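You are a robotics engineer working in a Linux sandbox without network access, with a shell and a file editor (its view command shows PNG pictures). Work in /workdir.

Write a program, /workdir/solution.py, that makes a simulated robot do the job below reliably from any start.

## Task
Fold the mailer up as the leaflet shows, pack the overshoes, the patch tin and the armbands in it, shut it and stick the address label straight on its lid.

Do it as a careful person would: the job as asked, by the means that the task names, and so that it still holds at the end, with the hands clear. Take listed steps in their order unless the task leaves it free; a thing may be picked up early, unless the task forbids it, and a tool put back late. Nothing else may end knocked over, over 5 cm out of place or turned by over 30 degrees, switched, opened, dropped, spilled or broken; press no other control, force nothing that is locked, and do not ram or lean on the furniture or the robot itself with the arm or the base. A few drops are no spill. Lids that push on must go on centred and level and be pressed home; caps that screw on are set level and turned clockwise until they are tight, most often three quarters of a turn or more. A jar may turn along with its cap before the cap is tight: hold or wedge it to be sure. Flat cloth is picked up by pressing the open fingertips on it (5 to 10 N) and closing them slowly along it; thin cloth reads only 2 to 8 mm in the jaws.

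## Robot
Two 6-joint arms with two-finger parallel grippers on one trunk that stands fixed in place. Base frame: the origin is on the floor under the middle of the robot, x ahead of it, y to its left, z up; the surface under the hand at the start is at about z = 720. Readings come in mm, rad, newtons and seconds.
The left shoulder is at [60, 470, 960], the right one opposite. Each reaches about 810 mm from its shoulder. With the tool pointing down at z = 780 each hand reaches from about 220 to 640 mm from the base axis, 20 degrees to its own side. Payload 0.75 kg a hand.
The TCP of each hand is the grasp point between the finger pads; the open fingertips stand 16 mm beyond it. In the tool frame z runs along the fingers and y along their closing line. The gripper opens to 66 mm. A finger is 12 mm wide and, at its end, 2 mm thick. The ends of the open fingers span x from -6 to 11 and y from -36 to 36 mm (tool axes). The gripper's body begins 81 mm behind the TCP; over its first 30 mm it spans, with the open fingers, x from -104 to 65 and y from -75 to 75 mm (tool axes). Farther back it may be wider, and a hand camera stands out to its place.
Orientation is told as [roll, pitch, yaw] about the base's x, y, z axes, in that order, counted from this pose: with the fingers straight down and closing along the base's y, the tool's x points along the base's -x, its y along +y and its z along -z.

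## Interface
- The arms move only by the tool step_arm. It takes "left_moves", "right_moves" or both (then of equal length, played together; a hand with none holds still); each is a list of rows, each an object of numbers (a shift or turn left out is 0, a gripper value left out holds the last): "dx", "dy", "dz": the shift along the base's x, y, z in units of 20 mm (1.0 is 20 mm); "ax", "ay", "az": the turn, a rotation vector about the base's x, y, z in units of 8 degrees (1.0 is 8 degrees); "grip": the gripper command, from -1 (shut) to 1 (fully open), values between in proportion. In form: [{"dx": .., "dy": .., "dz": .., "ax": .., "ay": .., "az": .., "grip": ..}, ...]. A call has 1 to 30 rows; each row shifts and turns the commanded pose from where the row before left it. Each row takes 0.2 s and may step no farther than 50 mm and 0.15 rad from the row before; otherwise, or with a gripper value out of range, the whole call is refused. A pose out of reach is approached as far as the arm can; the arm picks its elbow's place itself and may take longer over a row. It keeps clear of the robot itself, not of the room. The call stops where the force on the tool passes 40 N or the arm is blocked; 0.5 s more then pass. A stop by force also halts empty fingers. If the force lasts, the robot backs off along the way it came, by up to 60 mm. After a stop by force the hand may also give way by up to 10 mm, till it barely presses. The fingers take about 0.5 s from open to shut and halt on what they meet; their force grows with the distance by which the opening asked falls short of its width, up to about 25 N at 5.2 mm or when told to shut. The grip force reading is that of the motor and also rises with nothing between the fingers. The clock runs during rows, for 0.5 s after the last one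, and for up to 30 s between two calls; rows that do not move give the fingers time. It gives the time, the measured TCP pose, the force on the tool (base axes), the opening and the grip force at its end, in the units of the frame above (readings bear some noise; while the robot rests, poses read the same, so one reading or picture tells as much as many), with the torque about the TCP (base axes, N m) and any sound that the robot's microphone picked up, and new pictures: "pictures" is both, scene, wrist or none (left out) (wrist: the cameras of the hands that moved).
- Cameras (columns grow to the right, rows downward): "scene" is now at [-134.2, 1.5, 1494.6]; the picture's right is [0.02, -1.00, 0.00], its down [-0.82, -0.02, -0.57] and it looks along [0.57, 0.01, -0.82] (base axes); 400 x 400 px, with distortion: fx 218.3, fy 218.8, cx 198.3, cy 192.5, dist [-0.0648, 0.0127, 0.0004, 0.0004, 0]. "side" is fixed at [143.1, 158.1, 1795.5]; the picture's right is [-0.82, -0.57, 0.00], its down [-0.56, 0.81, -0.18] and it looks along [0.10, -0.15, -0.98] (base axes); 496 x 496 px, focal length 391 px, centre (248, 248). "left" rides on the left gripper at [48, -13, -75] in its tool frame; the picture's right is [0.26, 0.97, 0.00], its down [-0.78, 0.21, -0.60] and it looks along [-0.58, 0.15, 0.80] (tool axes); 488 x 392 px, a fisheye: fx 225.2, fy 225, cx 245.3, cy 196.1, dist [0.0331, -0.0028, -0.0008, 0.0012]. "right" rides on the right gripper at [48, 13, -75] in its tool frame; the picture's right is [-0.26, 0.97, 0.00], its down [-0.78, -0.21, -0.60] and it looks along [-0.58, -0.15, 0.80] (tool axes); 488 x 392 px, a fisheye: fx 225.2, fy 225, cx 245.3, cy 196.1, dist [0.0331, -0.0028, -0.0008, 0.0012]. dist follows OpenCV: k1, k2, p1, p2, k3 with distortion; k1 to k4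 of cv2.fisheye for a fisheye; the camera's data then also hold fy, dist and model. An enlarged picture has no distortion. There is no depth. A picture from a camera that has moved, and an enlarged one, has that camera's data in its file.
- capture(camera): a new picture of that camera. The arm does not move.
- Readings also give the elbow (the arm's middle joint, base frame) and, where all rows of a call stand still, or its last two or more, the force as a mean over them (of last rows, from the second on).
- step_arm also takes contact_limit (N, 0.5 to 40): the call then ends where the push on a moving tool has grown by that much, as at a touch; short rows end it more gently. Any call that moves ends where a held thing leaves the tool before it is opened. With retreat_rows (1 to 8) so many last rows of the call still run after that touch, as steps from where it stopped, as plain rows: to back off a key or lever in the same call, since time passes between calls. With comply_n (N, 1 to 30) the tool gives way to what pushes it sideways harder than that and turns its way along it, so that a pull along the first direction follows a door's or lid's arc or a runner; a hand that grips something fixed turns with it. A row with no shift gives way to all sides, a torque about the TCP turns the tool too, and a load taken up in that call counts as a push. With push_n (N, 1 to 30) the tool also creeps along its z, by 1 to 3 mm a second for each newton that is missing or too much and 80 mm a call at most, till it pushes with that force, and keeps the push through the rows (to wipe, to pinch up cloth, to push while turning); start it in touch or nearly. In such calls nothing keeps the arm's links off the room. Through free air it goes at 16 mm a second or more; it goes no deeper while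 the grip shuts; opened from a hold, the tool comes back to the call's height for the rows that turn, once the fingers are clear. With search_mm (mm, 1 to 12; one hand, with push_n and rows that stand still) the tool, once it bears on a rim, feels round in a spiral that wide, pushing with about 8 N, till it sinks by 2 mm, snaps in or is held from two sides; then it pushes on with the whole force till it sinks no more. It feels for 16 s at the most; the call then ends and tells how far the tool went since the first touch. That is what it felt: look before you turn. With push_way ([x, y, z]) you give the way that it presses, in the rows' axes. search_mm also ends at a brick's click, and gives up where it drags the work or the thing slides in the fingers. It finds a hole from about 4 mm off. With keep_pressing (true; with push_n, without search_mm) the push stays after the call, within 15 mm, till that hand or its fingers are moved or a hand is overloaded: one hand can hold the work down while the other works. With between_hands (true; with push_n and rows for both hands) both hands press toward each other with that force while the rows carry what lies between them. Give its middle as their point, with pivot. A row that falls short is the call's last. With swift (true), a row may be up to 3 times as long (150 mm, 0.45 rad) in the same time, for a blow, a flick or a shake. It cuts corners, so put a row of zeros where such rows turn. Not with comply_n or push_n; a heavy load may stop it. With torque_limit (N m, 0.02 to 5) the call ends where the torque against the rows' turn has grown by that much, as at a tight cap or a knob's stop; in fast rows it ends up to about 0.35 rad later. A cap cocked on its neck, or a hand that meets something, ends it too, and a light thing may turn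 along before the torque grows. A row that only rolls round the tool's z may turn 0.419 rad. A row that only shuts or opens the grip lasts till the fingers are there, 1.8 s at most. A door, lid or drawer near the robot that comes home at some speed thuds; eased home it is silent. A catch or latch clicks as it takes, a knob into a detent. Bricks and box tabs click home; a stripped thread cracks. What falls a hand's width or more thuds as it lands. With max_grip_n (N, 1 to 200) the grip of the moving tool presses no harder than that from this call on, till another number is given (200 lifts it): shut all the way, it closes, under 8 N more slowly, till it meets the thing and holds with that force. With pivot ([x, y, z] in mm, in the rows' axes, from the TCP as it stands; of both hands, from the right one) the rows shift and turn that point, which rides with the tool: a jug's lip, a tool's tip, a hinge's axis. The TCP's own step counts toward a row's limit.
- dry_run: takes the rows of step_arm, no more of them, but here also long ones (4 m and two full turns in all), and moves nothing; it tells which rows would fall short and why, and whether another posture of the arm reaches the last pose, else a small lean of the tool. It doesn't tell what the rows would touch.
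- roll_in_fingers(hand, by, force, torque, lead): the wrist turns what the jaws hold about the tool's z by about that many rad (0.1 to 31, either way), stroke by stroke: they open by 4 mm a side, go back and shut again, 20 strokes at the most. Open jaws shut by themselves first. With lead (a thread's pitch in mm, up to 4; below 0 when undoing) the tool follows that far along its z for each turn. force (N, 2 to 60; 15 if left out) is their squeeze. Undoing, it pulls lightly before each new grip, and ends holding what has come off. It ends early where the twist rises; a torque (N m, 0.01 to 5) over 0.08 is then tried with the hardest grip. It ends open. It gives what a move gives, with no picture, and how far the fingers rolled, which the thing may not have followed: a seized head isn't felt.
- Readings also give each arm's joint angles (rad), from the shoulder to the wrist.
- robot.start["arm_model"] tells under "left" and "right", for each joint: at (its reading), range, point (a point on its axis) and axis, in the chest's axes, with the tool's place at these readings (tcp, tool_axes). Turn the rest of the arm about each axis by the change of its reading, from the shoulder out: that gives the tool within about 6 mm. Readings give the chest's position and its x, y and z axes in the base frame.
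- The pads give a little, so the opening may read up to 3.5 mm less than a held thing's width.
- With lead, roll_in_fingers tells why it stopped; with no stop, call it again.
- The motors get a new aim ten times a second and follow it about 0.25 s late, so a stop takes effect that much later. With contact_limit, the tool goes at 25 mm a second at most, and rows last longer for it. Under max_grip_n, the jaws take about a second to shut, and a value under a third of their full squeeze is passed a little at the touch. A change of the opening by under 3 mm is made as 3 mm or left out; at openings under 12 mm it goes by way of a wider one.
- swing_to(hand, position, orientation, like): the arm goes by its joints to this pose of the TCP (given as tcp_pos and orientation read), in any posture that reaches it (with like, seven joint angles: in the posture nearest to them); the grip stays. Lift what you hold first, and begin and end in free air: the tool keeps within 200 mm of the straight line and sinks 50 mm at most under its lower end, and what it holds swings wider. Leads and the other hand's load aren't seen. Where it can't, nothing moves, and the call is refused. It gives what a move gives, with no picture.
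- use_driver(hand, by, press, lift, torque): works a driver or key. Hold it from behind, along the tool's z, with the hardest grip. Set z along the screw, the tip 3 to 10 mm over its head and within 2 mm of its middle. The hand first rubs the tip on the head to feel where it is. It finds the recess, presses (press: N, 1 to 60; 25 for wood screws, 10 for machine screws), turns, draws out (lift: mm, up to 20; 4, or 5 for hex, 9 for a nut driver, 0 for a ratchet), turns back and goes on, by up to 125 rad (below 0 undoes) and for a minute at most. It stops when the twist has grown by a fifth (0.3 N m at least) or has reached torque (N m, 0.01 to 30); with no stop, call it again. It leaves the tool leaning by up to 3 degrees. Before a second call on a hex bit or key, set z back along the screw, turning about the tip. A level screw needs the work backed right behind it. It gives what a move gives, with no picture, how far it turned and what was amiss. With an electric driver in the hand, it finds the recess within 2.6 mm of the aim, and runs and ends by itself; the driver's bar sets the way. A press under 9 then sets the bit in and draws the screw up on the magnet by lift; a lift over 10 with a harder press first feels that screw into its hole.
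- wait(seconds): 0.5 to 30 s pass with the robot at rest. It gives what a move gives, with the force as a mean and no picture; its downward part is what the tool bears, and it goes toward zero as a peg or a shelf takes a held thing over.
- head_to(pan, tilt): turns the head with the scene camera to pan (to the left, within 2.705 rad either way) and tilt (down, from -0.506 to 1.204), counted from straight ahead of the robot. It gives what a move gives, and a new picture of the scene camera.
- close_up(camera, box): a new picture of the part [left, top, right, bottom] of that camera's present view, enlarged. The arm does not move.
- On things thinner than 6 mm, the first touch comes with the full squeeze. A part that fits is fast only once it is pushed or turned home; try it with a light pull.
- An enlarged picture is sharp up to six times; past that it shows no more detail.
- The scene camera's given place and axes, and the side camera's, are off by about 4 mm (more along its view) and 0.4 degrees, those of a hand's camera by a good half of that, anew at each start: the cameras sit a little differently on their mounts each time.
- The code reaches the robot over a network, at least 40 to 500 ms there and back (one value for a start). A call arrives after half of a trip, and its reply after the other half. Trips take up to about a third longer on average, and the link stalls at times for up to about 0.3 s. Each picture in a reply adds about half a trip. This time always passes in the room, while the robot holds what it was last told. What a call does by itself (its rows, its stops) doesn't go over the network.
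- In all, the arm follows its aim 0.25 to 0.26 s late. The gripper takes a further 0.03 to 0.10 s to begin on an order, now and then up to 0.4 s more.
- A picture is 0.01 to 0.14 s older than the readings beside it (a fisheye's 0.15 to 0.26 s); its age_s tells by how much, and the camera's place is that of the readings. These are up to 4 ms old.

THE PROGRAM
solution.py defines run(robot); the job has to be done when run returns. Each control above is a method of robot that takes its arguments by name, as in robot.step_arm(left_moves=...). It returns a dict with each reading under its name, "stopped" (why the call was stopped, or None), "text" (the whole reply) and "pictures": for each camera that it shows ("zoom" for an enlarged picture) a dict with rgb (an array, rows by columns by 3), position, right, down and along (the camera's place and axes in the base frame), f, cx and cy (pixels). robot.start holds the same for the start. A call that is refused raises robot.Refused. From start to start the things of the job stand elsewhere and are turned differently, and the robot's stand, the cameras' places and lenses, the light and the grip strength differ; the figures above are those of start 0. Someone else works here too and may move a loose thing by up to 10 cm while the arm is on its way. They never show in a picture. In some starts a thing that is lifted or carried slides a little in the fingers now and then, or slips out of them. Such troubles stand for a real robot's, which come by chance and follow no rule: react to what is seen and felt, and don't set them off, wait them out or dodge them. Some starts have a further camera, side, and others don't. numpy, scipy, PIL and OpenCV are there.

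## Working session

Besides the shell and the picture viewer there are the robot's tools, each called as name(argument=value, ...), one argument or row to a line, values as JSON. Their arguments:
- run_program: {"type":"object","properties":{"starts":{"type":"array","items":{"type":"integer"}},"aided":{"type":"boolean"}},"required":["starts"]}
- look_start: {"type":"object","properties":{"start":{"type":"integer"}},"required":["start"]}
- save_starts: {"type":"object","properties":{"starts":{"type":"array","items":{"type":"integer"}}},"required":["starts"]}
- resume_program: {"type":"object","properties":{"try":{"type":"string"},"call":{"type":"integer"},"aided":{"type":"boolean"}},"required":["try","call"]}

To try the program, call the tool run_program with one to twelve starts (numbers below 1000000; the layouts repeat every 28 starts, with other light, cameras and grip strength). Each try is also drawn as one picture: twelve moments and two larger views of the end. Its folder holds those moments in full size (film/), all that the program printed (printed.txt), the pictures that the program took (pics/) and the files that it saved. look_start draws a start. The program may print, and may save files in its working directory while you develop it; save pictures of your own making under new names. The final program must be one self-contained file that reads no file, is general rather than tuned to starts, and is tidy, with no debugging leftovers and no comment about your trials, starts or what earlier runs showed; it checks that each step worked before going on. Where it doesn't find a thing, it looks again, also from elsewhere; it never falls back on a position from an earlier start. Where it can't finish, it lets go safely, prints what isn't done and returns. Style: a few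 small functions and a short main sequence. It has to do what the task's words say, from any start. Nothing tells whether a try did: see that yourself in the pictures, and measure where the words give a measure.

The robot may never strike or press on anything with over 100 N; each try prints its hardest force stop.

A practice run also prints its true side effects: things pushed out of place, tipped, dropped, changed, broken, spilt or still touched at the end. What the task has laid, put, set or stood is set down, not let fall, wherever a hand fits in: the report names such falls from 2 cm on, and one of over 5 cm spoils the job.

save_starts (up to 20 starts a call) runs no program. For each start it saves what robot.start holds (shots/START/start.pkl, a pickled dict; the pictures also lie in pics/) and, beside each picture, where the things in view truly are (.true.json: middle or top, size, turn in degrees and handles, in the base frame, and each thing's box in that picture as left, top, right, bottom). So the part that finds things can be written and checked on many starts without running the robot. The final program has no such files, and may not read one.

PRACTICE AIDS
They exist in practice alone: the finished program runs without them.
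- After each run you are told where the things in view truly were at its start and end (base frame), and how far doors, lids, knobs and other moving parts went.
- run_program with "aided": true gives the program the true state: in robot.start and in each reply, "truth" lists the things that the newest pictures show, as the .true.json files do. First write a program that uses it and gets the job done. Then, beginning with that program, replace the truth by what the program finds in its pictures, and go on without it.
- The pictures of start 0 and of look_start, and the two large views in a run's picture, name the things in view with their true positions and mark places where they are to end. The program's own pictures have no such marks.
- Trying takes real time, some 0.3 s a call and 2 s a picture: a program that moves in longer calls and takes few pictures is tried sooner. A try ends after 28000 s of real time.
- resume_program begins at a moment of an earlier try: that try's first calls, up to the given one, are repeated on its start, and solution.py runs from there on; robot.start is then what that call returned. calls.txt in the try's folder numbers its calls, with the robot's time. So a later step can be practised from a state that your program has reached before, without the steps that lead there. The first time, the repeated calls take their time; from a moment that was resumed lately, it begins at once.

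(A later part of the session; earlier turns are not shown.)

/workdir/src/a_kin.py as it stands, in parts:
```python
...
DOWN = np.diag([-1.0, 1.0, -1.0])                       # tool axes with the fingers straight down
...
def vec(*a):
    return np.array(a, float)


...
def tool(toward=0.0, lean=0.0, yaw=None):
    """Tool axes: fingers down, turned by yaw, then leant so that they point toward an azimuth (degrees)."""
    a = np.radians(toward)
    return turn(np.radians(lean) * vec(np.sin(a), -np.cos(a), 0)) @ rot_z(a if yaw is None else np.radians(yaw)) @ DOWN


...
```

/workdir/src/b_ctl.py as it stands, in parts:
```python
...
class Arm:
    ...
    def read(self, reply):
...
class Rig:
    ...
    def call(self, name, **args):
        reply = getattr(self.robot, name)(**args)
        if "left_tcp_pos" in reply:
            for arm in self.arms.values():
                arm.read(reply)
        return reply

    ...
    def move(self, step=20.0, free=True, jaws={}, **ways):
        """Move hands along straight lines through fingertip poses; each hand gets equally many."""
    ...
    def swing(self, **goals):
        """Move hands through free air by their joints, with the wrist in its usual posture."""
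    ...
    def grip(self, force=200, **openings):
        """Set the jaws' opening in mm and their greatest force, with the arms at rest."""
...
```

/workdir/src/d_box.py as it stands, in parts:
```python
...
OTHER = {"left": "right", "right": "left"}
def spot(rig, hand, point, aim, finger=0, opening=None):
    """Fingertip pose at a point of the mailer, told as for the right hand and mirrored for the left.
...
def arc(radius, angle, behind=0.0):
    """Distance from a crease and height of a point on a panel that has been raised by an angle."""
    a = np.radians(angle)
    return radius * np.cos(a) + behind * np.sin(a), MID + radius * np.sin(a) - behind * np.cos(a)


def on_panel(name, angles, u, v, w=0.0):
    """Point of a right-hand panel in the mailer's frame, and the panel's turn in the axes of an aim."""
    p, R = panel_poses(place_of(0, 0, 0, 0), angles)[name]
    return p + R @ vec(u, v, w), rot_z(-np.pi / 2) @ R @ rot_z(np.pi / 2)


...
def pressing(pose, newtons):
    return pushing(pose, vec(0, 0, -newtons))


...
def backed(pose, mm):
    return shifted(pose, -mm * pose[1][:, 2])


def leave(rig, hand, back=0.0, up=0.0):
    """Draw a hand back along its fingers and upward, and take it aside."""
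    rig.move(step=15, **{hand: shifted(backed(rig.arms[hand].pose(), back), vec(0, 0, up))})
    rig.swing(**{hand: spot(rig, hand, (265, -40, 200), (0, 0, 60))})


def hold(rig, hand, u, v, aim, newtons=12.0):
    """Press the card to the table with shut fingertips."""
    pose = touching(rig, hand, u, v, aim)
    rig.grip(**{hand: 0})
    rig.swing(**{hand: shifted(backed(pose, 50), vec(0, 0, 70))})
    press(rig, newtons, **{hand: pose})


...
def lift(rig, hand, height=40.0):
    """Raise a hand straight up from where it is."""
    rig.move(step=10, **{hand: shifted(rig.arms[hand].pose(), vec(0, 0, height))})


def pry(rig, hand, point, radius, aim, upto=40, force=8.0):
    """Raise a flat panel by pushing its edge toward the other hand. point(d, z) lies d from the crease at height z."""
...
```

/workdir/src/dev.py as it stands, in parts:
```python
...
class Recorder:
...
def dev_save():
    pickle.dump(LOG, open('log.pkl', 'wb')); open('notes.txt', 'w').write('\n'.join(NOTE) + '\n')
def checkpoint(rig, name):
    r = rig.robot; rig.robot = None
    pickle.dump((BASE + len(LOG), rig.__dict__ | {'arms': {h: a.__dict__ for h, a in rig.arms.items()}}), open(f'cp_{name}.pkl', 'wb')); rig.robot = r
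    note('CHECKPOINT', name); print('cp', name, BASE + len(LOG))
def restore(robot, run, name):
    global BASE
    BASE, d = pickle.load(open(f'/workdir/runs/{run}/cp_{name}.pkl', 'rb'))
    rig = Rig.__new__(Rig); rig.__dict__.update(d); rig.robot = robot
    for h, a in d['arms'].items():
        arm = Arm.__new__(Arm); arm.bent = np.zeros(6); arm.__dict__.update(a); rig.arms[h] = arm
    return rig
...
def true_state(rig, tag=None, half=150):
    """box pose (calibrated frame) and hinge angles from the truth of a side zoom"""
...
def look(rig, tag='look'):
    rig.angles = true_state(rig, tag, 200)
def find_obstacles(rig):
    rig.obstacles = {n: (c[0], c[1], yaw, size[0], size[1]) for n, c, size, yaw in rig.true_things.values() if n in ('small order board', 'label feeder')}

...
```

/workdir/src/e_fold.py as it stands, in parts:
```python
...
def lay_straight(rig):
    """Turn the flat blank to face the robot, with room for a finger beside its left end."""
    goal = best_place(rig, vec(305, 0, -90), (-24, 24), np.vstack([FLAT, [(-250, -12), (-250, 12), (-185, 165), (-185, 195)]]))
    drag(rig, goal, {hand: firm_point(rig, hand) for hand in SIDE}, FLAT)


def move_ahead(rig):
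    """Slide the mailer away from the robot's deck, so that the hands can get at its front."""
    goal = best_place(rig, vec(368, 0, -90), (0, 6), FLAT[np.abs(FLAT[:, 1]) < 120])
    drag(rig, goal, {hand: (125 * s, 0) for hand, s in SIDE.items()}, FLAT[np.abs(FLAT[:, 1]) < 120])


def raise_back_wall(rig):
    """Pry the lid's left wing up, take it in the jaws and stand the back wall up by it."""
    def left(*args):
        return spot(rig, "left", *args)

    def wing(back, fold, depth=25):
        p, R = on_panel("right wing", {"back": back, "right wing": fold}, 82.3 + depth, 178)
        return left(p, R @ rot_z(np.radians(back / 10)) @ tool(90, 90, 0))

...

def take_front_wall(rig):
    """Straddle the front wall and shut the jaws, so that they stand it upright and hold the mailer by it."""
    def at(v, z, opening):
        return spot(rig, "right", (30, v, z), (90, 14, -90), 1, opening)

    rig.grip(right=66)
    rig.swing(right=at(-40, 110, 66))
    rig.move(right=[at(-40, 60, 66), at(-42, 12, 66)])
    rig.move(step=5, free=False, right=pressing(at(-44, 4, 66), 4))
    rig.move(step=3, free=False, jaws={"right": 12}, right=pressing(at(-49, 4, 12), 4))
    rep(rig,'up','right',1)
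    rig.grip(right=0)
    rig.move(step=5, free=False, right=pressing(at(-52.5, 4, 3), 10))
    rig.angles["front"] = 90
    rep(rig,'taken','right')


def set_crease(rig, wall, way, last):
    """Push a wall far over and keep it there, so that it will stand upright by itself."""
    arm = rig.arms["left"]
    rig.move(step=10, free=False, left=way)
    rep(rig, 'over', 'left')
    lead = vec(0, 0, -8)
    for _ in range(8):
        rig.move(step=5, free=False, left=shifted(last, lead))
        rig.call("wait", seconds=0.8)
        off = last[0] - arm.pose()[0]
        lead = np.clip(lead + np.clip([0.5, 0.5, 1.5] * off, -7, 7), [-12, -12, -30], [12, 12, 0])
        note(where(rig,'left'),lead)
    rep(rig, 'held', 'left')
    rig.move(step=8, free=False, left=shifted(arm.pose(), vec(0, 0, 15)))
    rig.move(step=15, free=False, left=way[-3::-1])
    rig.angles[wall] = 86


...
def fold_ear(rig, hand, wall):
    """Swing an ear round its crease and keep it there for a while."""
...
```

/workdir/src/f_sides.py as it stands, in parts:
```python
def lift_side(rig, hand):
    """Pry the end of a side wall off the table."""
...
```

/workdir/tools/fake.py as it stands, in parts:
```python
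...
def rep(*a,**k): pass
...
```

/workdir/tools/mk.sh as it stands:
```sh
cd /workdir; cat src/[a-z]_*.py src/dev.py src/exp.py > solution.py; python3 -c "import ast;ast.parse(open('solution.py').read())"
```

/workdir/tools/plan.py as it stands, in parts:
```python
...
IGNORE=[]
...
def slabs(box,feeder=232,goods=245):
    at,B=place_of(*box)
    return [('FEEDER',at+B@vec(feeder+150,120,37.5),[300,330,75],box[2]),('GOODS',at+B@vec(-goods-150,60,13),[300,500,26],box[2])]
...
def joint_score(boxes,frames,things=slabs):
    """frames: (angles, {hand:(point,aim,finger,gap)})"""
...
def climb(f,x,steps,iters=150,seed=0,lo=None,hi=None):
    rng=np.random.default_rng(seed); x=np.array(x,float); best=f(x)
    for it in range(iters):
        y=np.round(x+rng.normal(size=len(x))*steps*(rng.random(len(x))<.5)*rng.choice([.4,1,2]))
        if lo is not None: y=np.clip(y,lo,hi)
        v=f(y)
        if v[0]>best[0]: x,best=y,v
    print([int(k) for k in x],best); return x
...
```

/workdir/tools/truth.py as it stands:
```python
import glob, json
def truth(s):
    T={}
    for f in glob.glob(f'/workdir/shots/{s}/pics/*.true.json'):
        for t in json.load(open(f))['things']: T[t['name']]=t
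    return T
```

```bash
cd /workdir; cat tools/fake.py tools/plan.py tools/last.sh tools/mont.py; ls runs | tail -5; ls start0/pics
```

```text
"""offline check of the moves: python3 tools/fake.py 'code using rig' layouts..."""
import sys,pickle,subprocess,collections,multiprocessing
subprocess.run('sh /workdir/tools/mk.sh',shell=True,cwd='/workdir')
src=open('/workdir/solution.py').read(); exec(compile(src,'/workdir/solution.py','exec'))
sys.path.insert(0,'/workdir/tools'); from layouts import things as lay_things, rect
def _play(self,paths,jaws={}):
    for h,P in paths.items():
        arm=self.arms[h]; arm.q=arm.aim=P[-1][0]; p,R=arm.pose()
        if p[2]<TABLE+3:
            q=arm.solve(vec(p[0],p[1],TABLE+3),R,arm.q)
            if q is not None: arm.q=q
        self.rows+=len(P)/len(paths)
    for h,mm in jaws.items(): self.arms[h].opening=self.arms[h].gap=mm
Arm.learn=lambda s:None
def _call(s,name,**k):
    for a in s.arms.values(): a.gap=a.opening
    s.rows+=k.get('seconds',0)*5+4
Rig.call=_call
def look(rig,*a,**k): pass
def rep(*a,**k): pass
def checkpoint(*a): pass
def one(arg):
    code,s=arg; NOTE.clear()
    class R: start=pickle.load(open(f'/workdir/shots/{s}/start.pkl','rb'))
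    rig=Rig(R); T,o=lay_things(s); rig.true_things=o; rig.angles={}; rig.rows=0; rig.T=T
    rig.blank=vec(*T['mailer']['centre'][:2],T['mailer']['yaw'])
    for h,a in rig.arms.items(): a.q=a.aim=a.joints(REST[h]); a.goal=REST[h]
    try: exec(code,globals(),{'rig':rig,'s':s})
    except Trouble as e: note('  CLEAR',caller_of(e),{'TROUBLE '+str(e)[:30]:-99})
    return s,list(NOTE),rig.rows/5
def caller_of(e): return '>'.join(f'{f.name}:{f.lineno}' for f in [f for f in traceback.extract_tb(e.__traceback__) if f.name not in('move','swing','joints','<dictcomp>','<module>','one')][-2:])
if __name__=='__main__':
    L=[int(x) for x in sys.argv[2:]] or [0,3,9,12,20,27]
    with multiprocessing.Pool() as P: res=P.map(one,[(sys.argv[1],s) for s in L])
    W=collections.defaultdict(lambda:collections.defaultdict(list))
    for s,notes,t in res:
        for n in notes:
            if 'CLEAR' in n:
                head,d=n.split('CLEAR ')[1].split(' {',1)
                for k,v in eval('{'+d).items(): W[head][k].append((v,s))
    for head,d in W.items(): print(head,'; '.join(f"{k} {min(v)[0]}@{min(v)[1]}x{len({s for _,s in v})}" for k,v in d.items()))
    print('time',round(max(t for _,_,t in res)))
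import sys, itertools, re
IGNORE=[]
CHECK=False
import glob
for f in sorted(glob.glob('/workdir/src/[a-d]_*.py'))+['/workdir/src/dev.py']: exec(open(f).read())
from scipy.spatial import cKDTree
def bpose(box, hand, point, aim, finger=0, gap=0):
    s=SIDE[hand]; at,B=place_of(*box)
    R=rot_z(np.radians(box[2]+90))@(aim if np.ndim(aim)==2 and s==1 else np.diag([1,-1,1])@aim@np.diag([1,-1,1]) if np.ndim(aim)==2 else tool(s*aim[0],aim[1],s*aim[2]))
    return at+B@(vec(*point)*[s,1,1])-R@vec(0,s*finger*gap/2,0),R
def slabs(box,feeder=232,goods=245):
    at,B=place_of(*box)
    return [('FEEDER',at+B@vec(feeder+150,120,37.5),[300,330,75],box[2]),('GOODS',at+B@vec(-goods-150,60,13),[300,500,26],box[2])]
def ik(hand,pose,near=None):
    q=joints_for(hand,pose[0]-pose[1]@TIP,pose[1],near)
    if q is None: return None,-1
    w=pose[0]-pose[1]@(TIP+[0,0,HAND])-vec(60,-470*SIDE[hand],960)
    return q,min(604-np.linalg.norm(w),5+100*np.min(np.minimum(q-LIMITS[0],LIMITS[1]-q)[[0,1,3,4,5]]))
def frame(box,angles,things=None,show=3,tag='',**hands):
    poses={h:bpose(box,h,*a) for h,a in hands.items()}; gaps={h:(a[3] if len(a)>3 else 0) for h,a in hands.items()}
    iks={h:ik(h,p) for h,p in poses.items()}
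    c=clearances(poses,gaps,{h:v[0] for h,v in iks.items()},panel_poses(place_of(*box),angles),slabs(box) if things is None else things)
    if show: print(tag,{h[0]:round(v[1]) for h,v in iks.items()},[(round(d),w.replace('right','R').replace('left','L')) for d,w in c[:show]])
    return min(c[0][0],min(v[1] for v in iks.values()))
def panel_cloud(box,angles,d=7):
    out=[]
    for n,(p,R) in panel_poses(place_of(*box),angles).items():
        poly=np.array(PANELS[n][3],float); g=np.stack(np.meshgrid(np.arange(poly[:,0].min(),poly[:,0].max(),d),np.arange(poly[:,1].min(),poly[:,1].max(),d),[0]),-1).reshape(-1,3)
        g=np.vstack([g[poly_dist(g,poly)==0],rim(poly,3.0)[0]]); out.append(g@R.T+p)
    return np.vstack(out)
BODY=np.vstack([_surf(*v,d=20) for v in PARTS.values()])
def search(boxes,hand,frames,aims,top=6,other=None,slab={},fingerw=True):
    """frames: list of (angles, point, finger, gap); one aim for all"""
    pre=[]
    for box in boxes:
        for angles,point,finger,gap in frames:
            cloud=panel_cloud(box,angles)
            if other:
                p,R=bpose(box,'left' if hand=='right' else 'right',*other); cloud=np.vstack([cloud,np.vstack(list(PART_PTS.values())+[finger_pts(0,1),finger_pts(0,-1)])@R.T+p])
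            F=np.vstack([finger_pts(gap,s) for s in (1,-1)]); F=F[F[:,2]<-20][::2]
            pre.append((box,cKDTree(cloud),point,finger,gap,F,slabs(box,**slab)))
    res=[]; cut=-99
    for aim in aims:
        worst=(99,'')
        for k,(box,tree,point,finger,gap,F,things) in enumerate(pre):
            p,R=bpose(box,hand,point,aim,finger,gap); m=ik(hand,(p,R))[1]
            if m<5: worst=(-99,'ik'); break
            P=BODY@R.T+p
            c=[(m,'ik'),(P[:,2].min()-TABLE,'table'),(box_dist(P,(-400,-700,800),(182,700,835)).min(),'deck')]+[(box_dist((P-c)@rot_z(np.radians(y)),-np.array(sz)/2,np.array(sz)/2).min(),n) for n,c,sz,y in things]
            if min(c)[0]>cut:
                L=(tree.data-p)@R; c.append((min(box_dist(L,lo,hi).min() for lo,hi in PARTS.values())-1.5,'panel'))
                if fingerw: c.append(((tree.query(F@R.T+p)[0].min()-3)*4+2,'finger'))
            worst=min(worst,(min(c)[0],min(c)[1]+str(k)))
            if worst[0]<cut: break
        if worst[0]>cut:
            res.append((round(worst[0],1),aim,worst[1])); res.sort(key=lambda r:-r[0]); res=res[:top]
            if len(res)==top: cut=res[-1][0]
    return res
def aims(towards=range(-30,200,15),leans=range(0,76,10),yaws=range(-180,180,15)):
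    return [(t,l,y) for l in leans for t in (towards if l else [0]) for y in yaws]
def on_panel(name,angles,u,v,w=0):
    P=panel_poses((vec(0,0,0),np.eye(3)),angles)[name]; B=rot_z(-np.pi/2); return P[0]+P[1]@vec(u,v,w),B@P[1]@B.T
def pr(tag,res): print(tag,[(float(a),b,c) for a,b,c in res])

def show(tag,boxes,angles,**hands):
    """angles are for the true left/right names"""
    out=[]
    for box in boxes:
        poses={h:bpose(box,h,*a) for h,a in hands.items()}; gaps={h:(a[3] if len(a)>3 else 0) for h,a in hands.items()}
        iks={h:ik(h,x) for h,x in poses.items()}
        c=clearances(poses,gaps,{h:v[0] for h,v in iks.items()},panel_poses(place_of(*box),angles),slabs(box))
        out.append(' '.join(f"{h[0]}{v[1]:.0f}"+('' if v[0] is None else '('+','.join(f'{x:.1f}' for x in v[0][3:])+')') for h,v in iks.items())+f" {c[0][0]:.0f} "+c[0][1].replace('right','R').replace('left','L'))
    print(tag,' | '.join(out))
def score(boxes,hand,fr,aim,things,other=None):
    angles,point,finger,gap=fr; worst=(99,'')
    for box in boxes:
        p,R=bpose(box,hand,point,aim,finger,gap); q,m=ik(hand,(p,R))
        poses={hand:(p,R)}; gaps={hand:gap}
        if other:
            o='left' if hand=='right' else 'right'; poses[o]=bpose(box,o,*other); gaps[o]=0
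        c=clearances(poses,gaps,{hand:q},panel_poses(place_of(*box),angles),things(box),only=[hand],far=20)
        c=[x for x in c if not ('finger-' in x[1] and 'finger-finger' not in x[1] and 'deck' not in x[1] and 'FEEDER' not in x[1] and 'GOODS' not in x[1])]
        worst=min(worst,c[0],(m,'ik'))
    return worst
def chain_search(boxes,hand,frames,aim,things=slabs,other=None,cap=15,pen=0.06):
    """greedy: each frame's aim is refined from the one before"""
    out=[]
    for fr in frames:
        start=np.array(aim,float); f=lambda a: min(cap,score(boxes,hand,fr,tuple(a),things,other)[0])-pen*np.linalg.norm((a-start)*[.7,1,.7])
        best=start.copy(); fb=f(best)
        for st in (12,6,3):
            for _ in range(6):
                cands=[best+st*np.array(d)*[1.3,.6,1.3] for d in itertools.product((-1,0,1),repeat=3) if 0<sum(map(abs,d))<3]
                v=[f(c) for c in cands]; k=int(np.argmax(v))
                if v[k]<=fb+.05: break
                best,fb=cands[k],v[k]
        aim=tuple(int(round(x)) for x in best); sc=score(boxes,hand,fr,aim,things,other); print('  ',np.round(fr[1]),aim,round(sc[0],1),sc[1]); out.append(aim)
    return out
def opt_path(boxes,hand,mk,way,things=slabs,other=None,cap=14,iters=500,free=None,seed=0):
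    """way: list of (params..., aim); mk(*params) -> frame. Random local search on the aims."""
    rng=np.random.default_rng(seed); P=np.array([w[:-1] for w in way],float); A=np.array([w[-1] for w in way],float); n=len(way)
    def seg(A,k):
        worst=(99,''); tot=0
        R0,R1=tool(*A[k]),tool(*A[k+1])
        for t in ((0,.33,.67,1) if k==n-2 else (0,.33,.67)):
            R=turn(t*turn_of(R1@R0.T))@R0; o=other(*(P[k]+t*(P[k+1]-P[k]))) if callable(other) else other
            sc=score(boxes,hand,mk(*(P[k]+t*(P[k+1]-P[k]))),R,things,o); worst=min(worst,sc); tot+=max(0,cap-sc[0])**2
        return tot+np.degrees(np.linalg.norm(turn_of(R1@R0.T)))**2*0.02,worst
    S=[seg(A,k) for k in range(n-1)]
    for it in range(iters):
        k=rng.integers(n); m=min(n,k+rng.integers(1,3)); B=A.copy(); B[k:m]+=np.round(rng.normal(size=3)*[9,4,12]*rng.choice([.4,1,1.6]))
        if free and not all(free(j,B[j]) for j in range(k,m)): continue
        ks=range(max(0,k-1),min(n-1,m)); new={j:seg(B,j) for j in ks}
        if sum(v[0] for v in new.values())<sum(S[j][0] for j in ks):
            A=B
            for j in ks: S[j]=new[j]
    print(', '.join(str(tuple(w[:-1])+(tuple(int(x) for x in a),)) for w,a in zip(way,A)))
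    print([(round(float(s[1][0])),s[1][1].replace('right ','').replace('left ','L')) for s in S])
def best_aim(boxes,hand,frames,cands,things=slabs,top=6,fingers=True):
    """frames: (angles, point, finger, gap, other) ; other=(point,aim,finger,gap) or None"""
    res=[]; cut=-99; o='left' if hand=='right' else 'right'
    for aim in cands:
        worst=(99,'')
        for box in boxes:
            for k,(angles,point,finger,gap,other) in enumerate(frames):
                p,R=bpose(box,hand,point,aim,finger,gap); q,m=ik(hand,(p,R))
                if m<max(3,cut): worst=(-99,'ik'); break
                poses={hand:(p,R)}; gaps={hand:gap}
                if other: poses[o]=bpose(box,o,*other); gaps[o]=other[3] if len(other)>3 else 0
                c=clearances(poses,gaps,{hand:q},panel_poses(place_of(*box),angles),things(box),far=25,only=None if other else [hand])
                c=[x for x in c if hand in x[1].split('-')[0] or '-'+hand+' ' in x[1] and x[1].split(' ')[-1] in PARTS or x[1]=='finger-finger']
                worst=min(worst,(c[0][0],c[0][1].replace('right ','').replace('left ','L')+str(k)),(m,'ik'))
                if worst[0]<cut: break
            if worst[0]<cut or worst[0]==-99: break
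        if worst[0]>cut:
            res.append((round(worst[0],1),aim,worst[1])); res.sort(key=lambda r:-r[0]); res=res[:top]
            if len(res)==top: cut=res[-1][0]
    return res
def joint_score(boxes,frames,things=slabs):
    """frames: (angles, {hand:(point,aim,finger,gap)})"""
    worst=(99,'')
    for box in boxes:
        for k,(angles,hands) in enumerate(frames):
            poses={h:bpose(box,h,*a) for h,a in hands.items()}; gaps={h:(a[3] if len(a)>3 else 0) for h,a in hands.items()}
            iks={h:ik(h,x) for h,x in poses.items()}
            c=clearances(poses,gaps,{h:v[0] for h,v in iks.items()},panel_poses(place_of(*box),angles),things(box),far=25)
            c=[x for x in c if not any(re.search(p,x[1]) for p in IGNORE)] or [(30,'far')]
            worst=min(worst,(round(float(c[0][0]),1),c[0][1].replace('right','R').replace('left','L')+str(k)),(round(float(min(v[1] for v in iks.values())),1),'ik'+str(k)))
    return worst
def climb(f,x,steps,iters=150,seed=0,lo=None,hi=None):
    rng=np.random.default_rng(seed); x=np.array(x,float); best=f(x)
    for it in range(iters):
        y=np.round(x+rng.normal(size=len(x))*steps*(rng.random(len(x))<.5)*rng.choice([.4,1,2]))
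        if lo is not None: y=np.clip(y,lo,hi)
        v=f(y)
        if v[0]>best[0]: x,best=y,v
    print([int(k) for k in x],best); return x
def tune(boxes,mk,way,steps,lo,hi,iters=400,cap=18,seed=0,things=slabs,smooth=0.01):
    """way: rows (fixed..., free...) with the last three an aim; steps/lo/hi for every column (0 = fixed). mk(row_without_aim, R) -> frames"""
    rng=np.random.default_rng(seed); A=np.array(way,float); n=len(A); steps=np.array(steps,float)
    def seg(A,k):
        R0,R1=tool(*A[k,-3:]),tool(*A[k+1,-3:]); w=turn_of(R1@R0.T); worst=(99,''); tot=0
        for t in ((0,.5,1) if k==n-2 else (0,.5)):
            sc=joint_score(boxes,mk(*(A[k,:-3]+t*(A[k+1,:-3]-A[k,:-3])),turn(t*w)@R0),things); worst=min(worst,sc); tot+=max(0,cap-sc[0])**2
        return tot+smooth*(np.degrees(np.linalg.norm(w))**2+((A[k,:-3]-A[k+1,:-3])[steps[:-3]>0]**2).sum()),worst
    S=[seg(A,k) for k in range(n-1)]
    for it in range(iters):
        c=np.array([s[0] for s in S])+1; k=min(n-1,rng.choice(n-1,p=c/c.sum())+rng.integers(2)); a,b=max(0,k-rng.integers(2)*rng.integers(3)),min(n,k+1+rng.integers(2)*rng.integers(3))
        B=A.copy(); B[a:b]+=np.round(rng.normal(size=len(steps))*steps*rng.choice([.4,1,2])*(rng.random(len(steps))<.7)); B=np.where(steps>0,np.clip(B,lo,hi),A)
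        ks=range(max(0,a-1),min(n-1,b)); new={j:seg(B,j) for j in ks}
        if sum(v[0] for v in new.values())<sum(S[j][0] for j in ks):
            A=B
            for j in ks: S[j]=new[j]
    print(', '.join(str(tuple(int(x) for x in r[:-3])+(tuple(int(x) for x in r[-3:]),)) for r in A)); print([(round(s[1][0]),s[1][1]) for s in S])
def outward(hand, point): return (point - vec(60, -470 * SIDE[hand], 0)) * [1, 1, 0]
cd /workdir; d=runs/$(ls runs|tail -1); echo $d; cat $d/notes.txt | grep -v "${1:-zzzz}" | cut -c1-220 | sed 's/mailer@//' | awk '{ if ($0 ~ /^\[[0-9]+\]       /) { sub(/^\[[0-9]+\] +/," | "); printf "%s", $0 } else printf "\n%s", $0 } END {print ""}'
import sys
from PIL import Image, ImageDraw
def mont(files,out,cols=3,size=None,label=True):
    ims=[Image.open(f).convert('RGB') for f in files]
    if size: ims=[i.resize((size,int(size*i.height/i.width)),Image.LANCZOS) for i in ims]
    w=max(i.width for i in ims); h=max(i.height for i in ims)
    rows=(len(ims)+cols-1)//cols
    M=Image.new('RGB',(w*cols,h*rows))
    for k,i in enumerate(ims):
        if label: ImageDraw.Draw(i).text((3,3),files[k].split('/')[-1][:-4],fill=(255,255,0))
        M.paste(i,((k%cols)*w,(k//cols)*h))
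    M.save(out)
if __name__=='__main__':
    mont(sys.argv[4:],sys.argv[1],int(sys.argv[2]),int(sys.argv[3]) or None)
042_start9
043_start9
044_start9
045_start9
046_start9
000_left.json
000_left.png
000_right.json
000_right.png
000_scene.json
000_scene.png
000_side.json
000_side.png
```

View /workdir/start0/pics/000_scene.png

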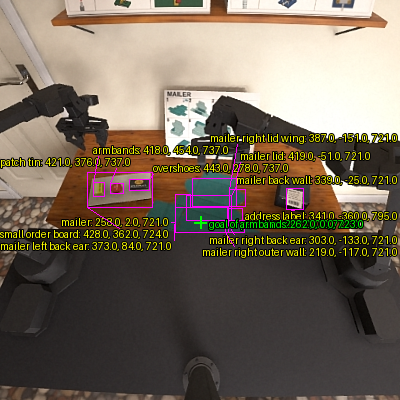

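```bash
cd /workdir
cat > src/exp.py <<'E'
def run(robot):
    robot=Recorder(robot); rig=restore(robot,'046_start9','taken')
    try:
        look(rig)
        r=rig.arms['right']
        rig.blank=vec(365,20,-90)
        rig.move(step=8,free=False,right=pressing(spot(rig,'right',(30,-52.5,4),(90,14,-90),1,3),3))
        rig.move(step=8,free=False,right=pressing(r.goal,12))
        look(rig)
        rig.grip(left=0)
        fold_ear(rig,'left','front'); fold_ear(rig,'left','back')
        leave(rig,'left',20,30); look(rig); checkpoint(rig,'ears')
    except Exception: print(traceback.format_exc()[-400:])
    finally: dev_save()
E
sh tools/mk.sh
```

```text
(no output)
```

resume_program(
  try="046_start9",
  call=217,
  aided=true,
)

```text
start 9: the program ran to its end; ended at 483 s after 22 calls; force stops 0; side effects: mailer is still touched; mailer front is still touched; picture: runs/047_start9/film.png
truly, at the start (base frame, mm): mailer middle [333.0, 29.0, 721.0], turned -91.0 degrees; overshoes middle [394.0, 490.0, 737.0], turned 93.0 degrees; mailer inside top [337.0, 29.0, 723.0], turned -91.0 degrees; patch tin middle [415.0, 392.0, 737.0], turned 9.0 degrees; armbands middle [418.0, 314.0, 737.0], turned 14.0 degrees; address label middle [368.0, -263.0, 795.0], turned -118.0 degrees; mailer front wall middle [247.0, 30.0, 721.0], turned to 0.0 degrees (shut 90.0, open 0.0); mailer right front ear middle [247.0, -83.0, 721.0], turned to -0.0 degrees (shut 90.0, open 0.0); small order board middle [408.0, 406.0, 724.0], turned 9.0 degrees; mailer right outer wall middle [331.0, -96.0, 721.0], turned to -0.0 degrees (shut 90.0, open 0.0); mailer back wall middle [418.0, 29.0, 721.0], turned to -0.0 degrees (shut 90.0, open 0.0);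 mailer left front ear middle [250.0, 144.0, 721.0], turned to -0.0 degrees (shut 90.0, open 0.0); mailer left outer wall middle [334.0, 154.0, 721.0], turned to -0.0 degrees (shut 90.0, open 0.0); mailer right wall top middle [331.0, -130.0, 721.0], turned to 0.0 degrees (shut 90.0, open 0.0); mailer right back ear middle [416.0, -85.0, 721.0], turned to 0.0 degrees (shut 90.0, open 0.0); mailer left wall top middle [334.0, 189.0, 721.0], turned to 0.0 degrees (shut 90.0, open 0.0)
truly, at the end (base frame, mm): mailer middle [355.0, 28.0, 721.0], turned -83.0 degrees; overshoes middle [394.0, 490.0, 737.0], turned 93.0 degrees; mailer inside top [359.0, 28.0, 723.0], turned -83.0 degrees; patch tin middle [415.0, 392.0, 737.0], turned 9.0 degrees; armbands middle [418.0, 314.0, 737.0], turned 14.0 degrees; address label middle [368.0, -263.0, 795.0], turned -118.0 degrees; mailer front wall middle [299.0, 20.0, 753.0], turned to 84.3 degrees (shut 90.0, open 0.0); mailer right front ear middle [314.0, -92.0, 751.0], turned to 0.1 degrees (shut 90.0, open 0.0); mailer right outer wall middle [372.0, -96.0, 722.0], turned to 0.8 degrees (shut 90.0, open 0.0); mailer back wall middle [413.0, 35.0, 753.0], turned to 82.0 degrees (shut 90.0, open 0.0); mailer left front ear middle [311.0, 108.0, 754.0], turned to 102.1 degrees (shut 90.0, open 0.0); mailer right wall top middle [376.0, -131.0, 722.0], turned to -0.2 degrees (shut 90.0, open 0.0); mailer right back ear middle [429.0, -77.0, 751.0], turned to -3.6 degrees (shut 90.0, open 0.0); mailer right inner wall middle [380.0, -165.0, 723.0], turned to 0.1 degrees (shut 90.0, open 0.0); mailer lid middle [424.0, 37.0, 836.0], turned to 0.7 degrees (shut 90.0, open 0.0); mailer right lid wing middle [438.0, -68.0, 836.0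], turned to 0.1 degrees (shut 90.0, open 0.0)
truly, parts that move: mailer front wall turns from 90 (shut) to 0 (open) degrees: 0 at the start, 0 to 87.5 on the way, 84.3 at the end; mailer right front ear turns from 90 (shut) to 0 (open) degrees: -0 at the start, -0 to 0.2 on the way, 0.1 at the end; mailer right outer wall turns from 90 (shut) to 0 (open) degrees: -0 at the start, -0.1 to 1.2 on the way, 0.8 at the end; mailer back wall turns from 90 (shut) to 0 (open) degrees: -0 at the start, -0 to 143.5 on the way, 82 at the end; mailer left front ear turns from 90 (shut) to 0 (open) degrees: -0 at the start, -0 to 172 on the way, 102.1 at the end; mailer left outer wall turns from 90 (shut) to 0 (open) degrees: -0 at the start, -3.3 to 0.2 on the way, -2.5 at the end; mailer right wall top turns from 90 (shut) to 0 (open) degrees: 0 at the start, -1.1 to 0.5 on the way, -0.2 at the end; mailer right back ear turns from 90 (shut) to 0 (open) degrees: 0 at the start, -16 to 0.2 on the way, -3.6 at the end
cp ears 239
```

```bash
sh /workdir/tools/last.sh
```

```text
runs/047_start9

[218] look frwa=84 bawa=77 Rbaea=-4 Lfrea=31 [325.0, 16.0, 721.0],-78.0,0
[221] look frwa=84 bawa=75 Rbaea=-4 Lfrea=31 [366.0, 21.0, 721.0],-90.0,0
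[224]   CLEAR fold_ear:959 {'L rail-R stalk': 4}
[226] front ear [ 55.4 -40.6  33.7] [-0.6  8.2  4.7] 0.0 | Lfrea=172 frwa=83 Lwato=14 Lbaea=-4 bawa=75 Rbaea=-4 [366.0, 21.0, 721.0],-90.0,0
[229] look frwa=84 Lfrea=102 bawa=75 Lliwi=-24 Lwato=14 Rbaea=-4 [366.0, 21.0, 721.0],-90.0,0
[230]   CLEAR fold_ear:958 {'L d405-flap': 6}
[233] back ear [65.7 71.1 48.8] [ 1.7 17.  14.1] 0.0 | frwa=84 Lbaea=12 Lliwi=-102 bawa=110 Louwa=-2 Rouwa=1 Lfrea=102 li=-9 Lwato=14 [366.0, 20.0, 722.0],-90.0,1
[236] look frwa=84 Lliwi=-61 Rouwa=1 Lbaea=3 bawa=82 li=1 Lfrea=102 Rbaea=-4 [355.0, 28.0, 721.0],-83.0,0
[239] look frwa=84 Rouwa=1 bawa=82 Lfrea=102 Rbaea=-4 li=1 [355.0, 28.0, 721.0],-83.0,0
[239] CHECKPOINT ears
```

```bash
cd /workdir
cat tools/layouts.py; python3 tools/layouts.py 2>/dev/null | head -40
```

```text
import sys; sys.path.insert(0,'/workdir/tools')
import numpy as np
from truth import truth
def rect(c,size,yaw):
    a=np.radians(yaw); R=np.array([[np.cos(a),-np.sin(a)],[np.sin(a),np.cos(a)]])
    return np.array([[1,1],[1,-1],[-1,-1],[-1,1]])*np.array(size[:2])/2@R.T+np.array(c[:2])
def things(s):
    T=truth(s); out={}
    for n in ('overshoes','patch tin','armbands','small order board','label feeder'):
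        if n in T: out[n]=(n,np.array(T[n]['centre']),T[n]['size'],T[n]['yaw'])
    if 'label feeder' not in out:
        l=T['address label']; a=np.radians(l['yaw']+90)
        out['label feeder']=('label feeder',np.r_[np.array(l['centre'][:2])+43*np.array([np.cos(a),np.sin(a)]),757.5],[120,118,75],l['yaw'])
    if 'small order board' not in out:
        a,b=np.array(T['overshoes']['centre']),np.array(T['armbands']['centre']); out['small order board']=('small order board',np.r_[((a*1.1+b)/2.1)[:2],724.5],[270,150,9],np.degrees(np.arctan2(*(a-b)[1::-1])))
    return T,out
if __name__=='__main__':
    for s in range(28):
        T,o=things(s); row=[]
        def span(n,x0,x1):
            P=rect(*o[n][1:]); Q=np.vstack([np.linspace(a,b,60) for a,b in zip(P,np.roll(P,-1,0))]); Q=Q[(Q[:,0]>x0)&(Q[:,0]<x1)]
            return (Q[:,1].min(),Q[:,1].max()) if len(Q) else (700,-700)
        for xc in (290,330,375):
            row.append((int(span('small order board',xc-55,xc+55)[0]),int(span('label feeder',xc-55,xc+55)[1])))
        m=T['mailer']
        print(s,m['centre'][:2],m['yaw'],'|',row,[a-b for a,b in row],'feeder',o['label feeder'][1][:2].round(),'all',int(span('small order board',0,900)[0]),int(span('label feeder',0,900)[1]))
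0 [258.0, 2.0] -108.0 | [(405, -297), (216, -297), (216, -297)] [702, 513, 513] feeder [ 382. -373.] all 216 -297
1 [307.0, 70.0] -112.0 | [(700, -700), (458, -700), (447, -172)] [1400, 1158, 619] feeder [ 494. -221.] all 398 -150
2 [314.0, -65.0] -97.0 | [(420, -700), (370, -338), (312, -337)] [1120, 708, 649] feeder [ 440. -397.] all 215 -336
3 [294.0, -15.0] -81.0 | [(197, -378), (165, -345), (153, -345)] [575, 510, 498] feeder [ 381. -429.] all 153 -345
4 [330.0, 117.0] -96.0 | [(395, -219), (392, -219), (388, -219)] [614, 611, 607] feeder [ 366. -291.] all 373 -219
5 [306.0, 122.0] -89.0 | [(364, -700), (364, -700), (372, -142)] [1064, 1064, 514] feeder [ 451. -202.] all 364 -138
6 [319.0, 95.0] -63.0 | [(450, -179), (361, -173), (361, -167)] [629, 534, 528] feeder [ 391. -233.] all 361 -165
7 [360.0, 132.0] -77.0 | [(700, -700), (458, -155), (442, -153)] [1400, 613, 595] feeder [ 421. -214.] all 381 -150
8 [328.0, 90.0] -106.0 | [(424, -348), (394, -250), (361, -250)] [772, 644, 611] feeder [ 415. -326.] all 275 -250
9 [333.0, 29.0] -91.0 | [(328, -272), (260, -202), (260, -202)] [600, 462, 462] feeder [ 406. -283.] all 260 -202
10 [272.0, -42.0] -80.0 | [(256, -313), (233, -301), (208, -288)] [569, 534, 496] feeder [ 411. -356.] all 186 -282
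11 [282.0, 44.0] -62.0 | [(268, -700), (268, -259), (268, -235)] [968, 527, 503] feeder [ 450. -292.] all 268 -211
12 [267.0, 29.0] -75.0 | [(700, -189), (301, -184), (295, -177)] [889, 485, 472] feeder [ 389. -244.] all 283 -176
13 [285.0, 41.0] -93.0 | [(271, -272), (263, -249), (255, -223)] [543, 512, 478] feeder [ 417. -300.] all 252 -218
14 [302.0, 36.0] -95.0 | [(305, -287), (292, -273), (279, -273)] [592, 565, 552] feeder [ 377. -354.] all 266 -273
15 [268.0, -32.0] -112.0 | [(322, -345), (295, -345), (267, -345)] [667, 640, 612] feeder [ 359. -427.] all 235 -345
16 [269.0, -24.0] -122.0 | [(242, -302), (227, -297), (227, -293)] [544, 524, 520] feeder [ 402. -357.] all 227 -290
17 [283.0, 107.0] -68.0 | [(481, -211), (458, -199), (429, -184)] [692, 657, 613] feeder [ 417. -251.] all 373 -176
18 [314.0, 136.0] -84.0 | [(700, -700), (444, -700), (431, -267)] [1400, 1144, 698] feeder [ 502. -244.] all 368 -167
19 [250.0, 48.0] -95.0 | [(387, -199), (384, -199), (379, -202)] [586, 583, 581] feeder [ 353. -273.] all 368 -199
20 [303.0, -63.0] -109.0 | [(275, -700), (210, -429), (169, -375)] [975, 639, 544] feeder [ 435. -459.] all 169 -375
21 [319.0, -119.0] -103.0 | [(304, -700), (271, -700), (233, -352)] [1004, 971, 585] feeder [ 496. -391.] all 171 -313
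22 [331.0, 53.0] -96.0 | [(384, -700), (352, -700), (313, -196)] [1084, 1052, 509] feeder [ 479. -255.] all 239 -186
23 [251.0, 26.0] -105.0 | [(427, -214), (317, -205), (317, -194)] [641, 522, 511] feeder [ 409. -261.] all 317 -189
24 [281.0, 0.0] -87.0 | [(382, -275), (361, -234), (338, -234)] [657, 595, 572] feeder [ 390. -315.] all 265 -234
25 [279.0, 100.0] -53.0 | [(379, -237), (386, -204), (393, -168)] [616, 590, 561] feeder [ 423. -251.] all 377 -167
26 [273.0, 14.0] -62.0 | [(314, -700), (316, -294), (325, -294)] [1014, 610, 619] feeder [ 434. -361.] all 314 -294
27 [290.0, 170.0] -113.0 | [(446, -700), (446, -180), (449, -157)] [1146, 626, 606] feeder [ 434. -222.] all 446 -142
```

```bash
cd /workdir; cp src/e_fold.py old_e_fold_A.py; python3 - <<'E'
s=open('src/e_fold.py').read()
head=s[:s.index('def raise_back_wall')]
take=s[s.index('def take_front_wall'):s.index('def set_crease')]
new='''WAY = {"back": 1, "front": -1}


def crease_ear(rig, hand, wall):
    """Pry a flat ear up and fold it so far over that it stays standing."""
    v = 82 * WAY[wall]

    def at(d, z, lean, opening):
        return spot(rig, hand, (90 + d, v, z), (90, lean, 0), -1, opening)

    rig.grip(**{hand: 66})
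    rig.swing(**{hand: at(57, 90, 12, 66)})
    hold(rig, OTHER[hand], 25, v, (90, 25, 0))
    look(rig)
    pry(rig, hand, lambda d, z: (90 + d, v, z), 49.3, (90, 12, 0), upto=48, force=6)
    rep(rig,'pried',hand,-1)
    rig.move(step=6, free=False, **{hand: [at(*arc(42, 68, 2), 12, 66), at(*arc(38, 90, 2), 14, 66)]})
    rig.move(step=6, free=False, jaws={hand: 26}, **{hand: [at(*arc(38, 90 + 21 * k, 2), 14 + 6 * k, 66 - 13.3 * k) for k in (1, 2, 3)]})
    rig.call("wait", seconds=3)
    rep(rig,'over',hand,-1)
    rig.move(step=12, **{hand: [at(-15, 45, 30, 26), at(10, 65, 25, 26), at(40, 100, 15, 26)]})
    rig.angles[f"{hand} {wall} ear"] = 85
    lift(rig, OTHER[hand], 70)


def raise_wall(rig, wall):
    """Take a wall by its standing ear and swing it up."""
    def at(angle, height=14):
        point = on_panel(f"right {wall} ear", {wall: angle, f"right {wall} ear": 90}, 90 + height, 99 * WAY[wall])[0]
        return spot(rig, "right", point, (0, 0.58 * angle if wall == "back" else 0, 0))

    rig.grip(right=50)
    rig.swing(right=at(0, 100))
    hold(rig, "left", -10, -5 if wall == "back" else 5, (90, 35, 0), 14)
    look(rig)
    rig.move(right=at(0))
    rig.grip(15, right=0)
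    rep(rig,'pinched','right')
    for part in ((10, 20, 30, 40), (50, 60), (70, 80, 90)):
        rig.move(step=6, free=False, right=[at(a) for a in part])
        rep(rig,'lifted','right')
    rig.call("wait", seconds=6)
    rig.move(step=8, free=False, right=[at(75), at(60)])
    rig.grip(right=30)
    rig.angles[wall] = 48
    rig.move(right=at(55, 90))
    lift(rig, "left", 80)
    look(rig)


'''
open('src/e_fold.py','w').write(head+new+take.rstrip()+'\n')
E
cat > src/exp.py <<'E'
def part1(rig):
    find_obstacles(rig); lay_straight(rig); leave(rig,'left'); hold(rig,'right',10,10,(90,10,-90)); lift_side(rig,'left'); lift(rig,'right',60); checkpoint(rig,'side')
    crease_ear(rig,'left','back'); crease_ear(rig,'right','back'); checkpoint(rig,'ears1'); raise_wall(rig,'back'); checkpoint(rig,'back')
def part2(rig):
    move_ahead(rig); look(rig); checkpoint(rig,'dragged')
    crease_ear(rig,'left','front'); crease_ear(rig,'right','front'); checkpoint(rig,'ears2'); raise_wall(rig,'front'); checkpoint(rig,'front')
    leave(rig,'left'); take_front_wall(rig); checkpoint(rig,'taken')
def run(robot):
    robot=Recorder(robot); rig=restore(robot,'008_start9','cal'); rig.angles={}; true_state(rig,'',500)
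    try:
        part1(rig)
    except Exception: print(traceback.format_exc()[-400:])
    finally: dev_save()
E
time python3 tools/fake.py "part1(rig); part2(rig)" 3 9 12 20 27 7
```

```text
raise_wall:826<part1:1053 R rail-L rail -1@3x6
raise_wall:829<part1:1053 R rail-L rail 0@3x6
raise_wall:832<part1:1053 R rail-L rail -1@3x6
lift:752<raise_wall:833 L rail-R rail -2@3x6; L rail-L back ear 4@3x6; L d405-lid 6@3x6
drag:741<move_ahead:784 R rail-R wing 0@12x5; L rail-L wing 0@12x6; L rail-lid 1@3x2; R rail-lid 1@9x2
drag:746<move_ahead:784 R rail-R wing 3@3x5; L rail-L wing 3@3x6; L rail-lid 3@3x2; R rail-lid 3@9x2
press:672<hold:691 L rail-L back ear 1@3x6; L d405-lid 3@3x6
press:673<hold:691 L d405-lid 0@3x6; L rail-L back ear 0@3x6
leave:682<part2:1057 L rail-R rail -2@3x6
drag:737<move_ahead:784 swing L rail-R rail 5@7x5
drag:737<lay_straight:778 swing R leant -8@7x2
press:672<drag:738 R leant -8@7x2
press:673<drag:738 R leant -7@7x1
time 187
real	0m9.713s
user	0m17.908s
sys	0m0.436s
```

```bash
cd /workdir; cat > /tmp/p1.py <<'E'
exec(open('/workdir/tools/plan.py').read())
IGNORE[:]=['right finger-right (back|front) ear','left finger-base','GOODS']
import sys
wall=sys.argv[1]; w=1 if wall=='back' else -1
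boxes=[(300,-100,-90),(300,140,-90)] if wall=='back' else [(368,-100,-90),(368,140,-90)]
def frames(x):
    hu,hv,t,l,y,out,k=x; fr=[]
    for a in (0,45,90):
        ang={wall:a,f'right {wall} ear':90-out,f'left {wall} ear':90}
        if wall=='front': ang.update({'back':50,'left back ear':90,'right back ear':90})
        p=on_panel(f'right {wall} ear',ang,104,99*w)[0]
        R=tool(0,k*a/90,0)@DOWN@tool(90,out,0)
        fr.append((ang,{'right':(p,R,0,40 if a<90 else 30),'left':((hu,hv,6),(t,l,y),0,0)}))
    return fr
def f(x):
    s=joint_score(boxes,frames(x),lambda b:slabs(b,feeder=232))
    return (min(s[0],14)-0.08*x[0]-0.05*x[5],)+s
for seed,x0 in enumerate([(0,-10*w,90,35,-90,10,50*(w>0)),(0,-20*w,60,35,90,10,50*(w>0)),(0,-10*w,90,35,0,10,50*(w>0))]):
    climb(f,x0,[8,8,12,5,20,4,4],250,seed,[-50,-40,-90,0,-200,0,-20],[50,40,200,50,200,20,58])
E
(python3 /tmp/p1.py back > /tmp/b.txt & python3 /tmp/p1.py front > /tmp/f.txt; wait); cat /tmp/b.txt /tmp/f.txt
```

```text
[-50, -40, 104, 41, -131, 12, 30] (np.float64(9.700000000000001), 6.3, 'L rail-lid2')
[-50, 14, 106, 50, -2, 8, 48] (np.float64(3.6), 0.0, 'L d405-lid1')
[-50, 26, 104, 47, -35, 8, 46] (np.float64(3.6), 0.0, 'L d405-back0')
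[0, 16, 81, 26, -95, 7, -1] (np.float64(13.450000000000001), 13.8, 'L d405-L front ear2')
[-24, 27, 73, 35, 68, 4, 27] (np.float64(12.92), 11.2, 'L fish-L front ear2')
[-45, 24, 76, 44, 62, 0, 14] (np.float64(13.0), 9.4, 'L rail-L back ear0')
```

```bash
cd /workdir; sed -i 's/for a in (0,45,90):/for a in (0,45,86):/; s/a<90/a<80/; s/\[-50,-40,-90,0,-200,0,-20\],\[50,40,200,50,200,20,58\]/[-40,-12 if w>0 else -40,-90,0,-200,0,45 if w>0 else -10],[50,40 if w>0 else 12,200,45,200,15,58 if w>0 else 5]/' /tmp/p1.py; (python3 /tmp/p1.py back > /tmp/b.txt & python3 /tmp/p1.py front > /tmp/f.txt; wait); cat /tmp/b.txt /tmp/f.txt
```

```text
[-22, -3, 66, 34, -90, 10, 46] (np.float64(7.5600000000000005), 6.3, 'ik0')
[1, -12, 74, 35, 60, 10, 46] (np.float64(5.72), 6.3, 'ik0')
[-18, -11, 96, 31, -1, 10, 48] (np.float64(4.54), 3.6, 'L rail-L back ear2')
[0, 12, 87, 27, -93, 0, 1] (np.float64(14.0), 14.0, 'ik0')
[-31, 6, 94, 41, 70, 0, 5] (np.float64(10.28), 7.8, 'L fish-L front ear2')
[-38, 12, 85, 42, 71, 6, 5] (np.float64(12.739999999999998), 10.0, 'L stalk-L front ear2')
```

```bash
cd /workdir; python3 - <<'E'
s=open('src/e_fold.py').read()
s=s.replace('''return spot(rig, "right", point, (0, 0.58 * angle if wall == "back" else 0, 0))''','''return spot(rig, "right", point, tool(0, 0.55 * angle if wall == "back" else 0, 0) @ DOWN @ tool(90, 10, 0))''')
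s=s.replace('''{wall: angle, f"right {wall} ear": 90}''','''{wall: angle, f"right {wall} ear": 82}''')
s=s.replace('''hold(rig, "left", -10, -5 if wall == "back" else 5, (90, 35, 0), 14)''','''hold(rig, "left", *((-20, -3, (66, 34, -90)) if wall == "back" else (-10, 8, (87, 30, -90))), 14)''')
s=s.replace("(70, 80, 90))","(70, 80, 88))")
s=s.replace('''    rig.move(right=at(55, 90))
    lift(rig, "left", 80)''','''    rig.move(right=backed(at(55), 70))
    leave(rig, "right", 10, 10)
    leave(rig, "left", 30, 60)''')
open('src/e_fold.py','w').write(s)
E
time python3 tools/fake.py "part1(rig); part2(rig)" 3 9 12 20 27 7
```

```text
raise_wall:826<part1:1054 R rail-L fish 0@9x4
drag:741<move_ahead:784 R rail-R wing 0@12x5; L rail-L wing 0@12x6; L rail-lid 1@3x2; R rail-lid 1@9x2
drag:746<move_ahead:784 R rail-R wing 3@3x5; L rail-L wing 3@3x6; L rail-lid 3@3x2; R rail-lid 3@9x2
raise_wall:829<part1:1054 R rail-L fish -1@9x2
press:672<hold:691 L leant -6@12x1; L rail-deck 4@12x1
press:673<hold:691 L rail-deck 4@12x1
leave:682<raise_wall:834 L rail-deck 3@12x1
drag:737<lay_straight:778 swing R leant -8@7x2
press:672<drag:738 R leant -8@7x2
press:673<drag:738 R leant -7@7x1
time 205
real	0m10.441s
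user	0m19.485s
sys	0m0.454s
```

```bash
cd /workdir; sed -i 's/rig.swing(right=at(0, 100))/rig.swing(right=shifted(backed(at(0), 70), vec(0, 0, 5)))/; s/(-20, -3, (66, 34, -90))/(-10, -3, (72, 34, -90))/' src/e_fold.py; python3 tools/fake.py "part1(rig)" 3 9 12 20 27 7
```

```text
drag:737<lay_straight:778 swing R leant -8@7x2
press:672<drag:738 R leant -8@7x2
press:673<drag:738 R leant -7@7x1
time 109
```

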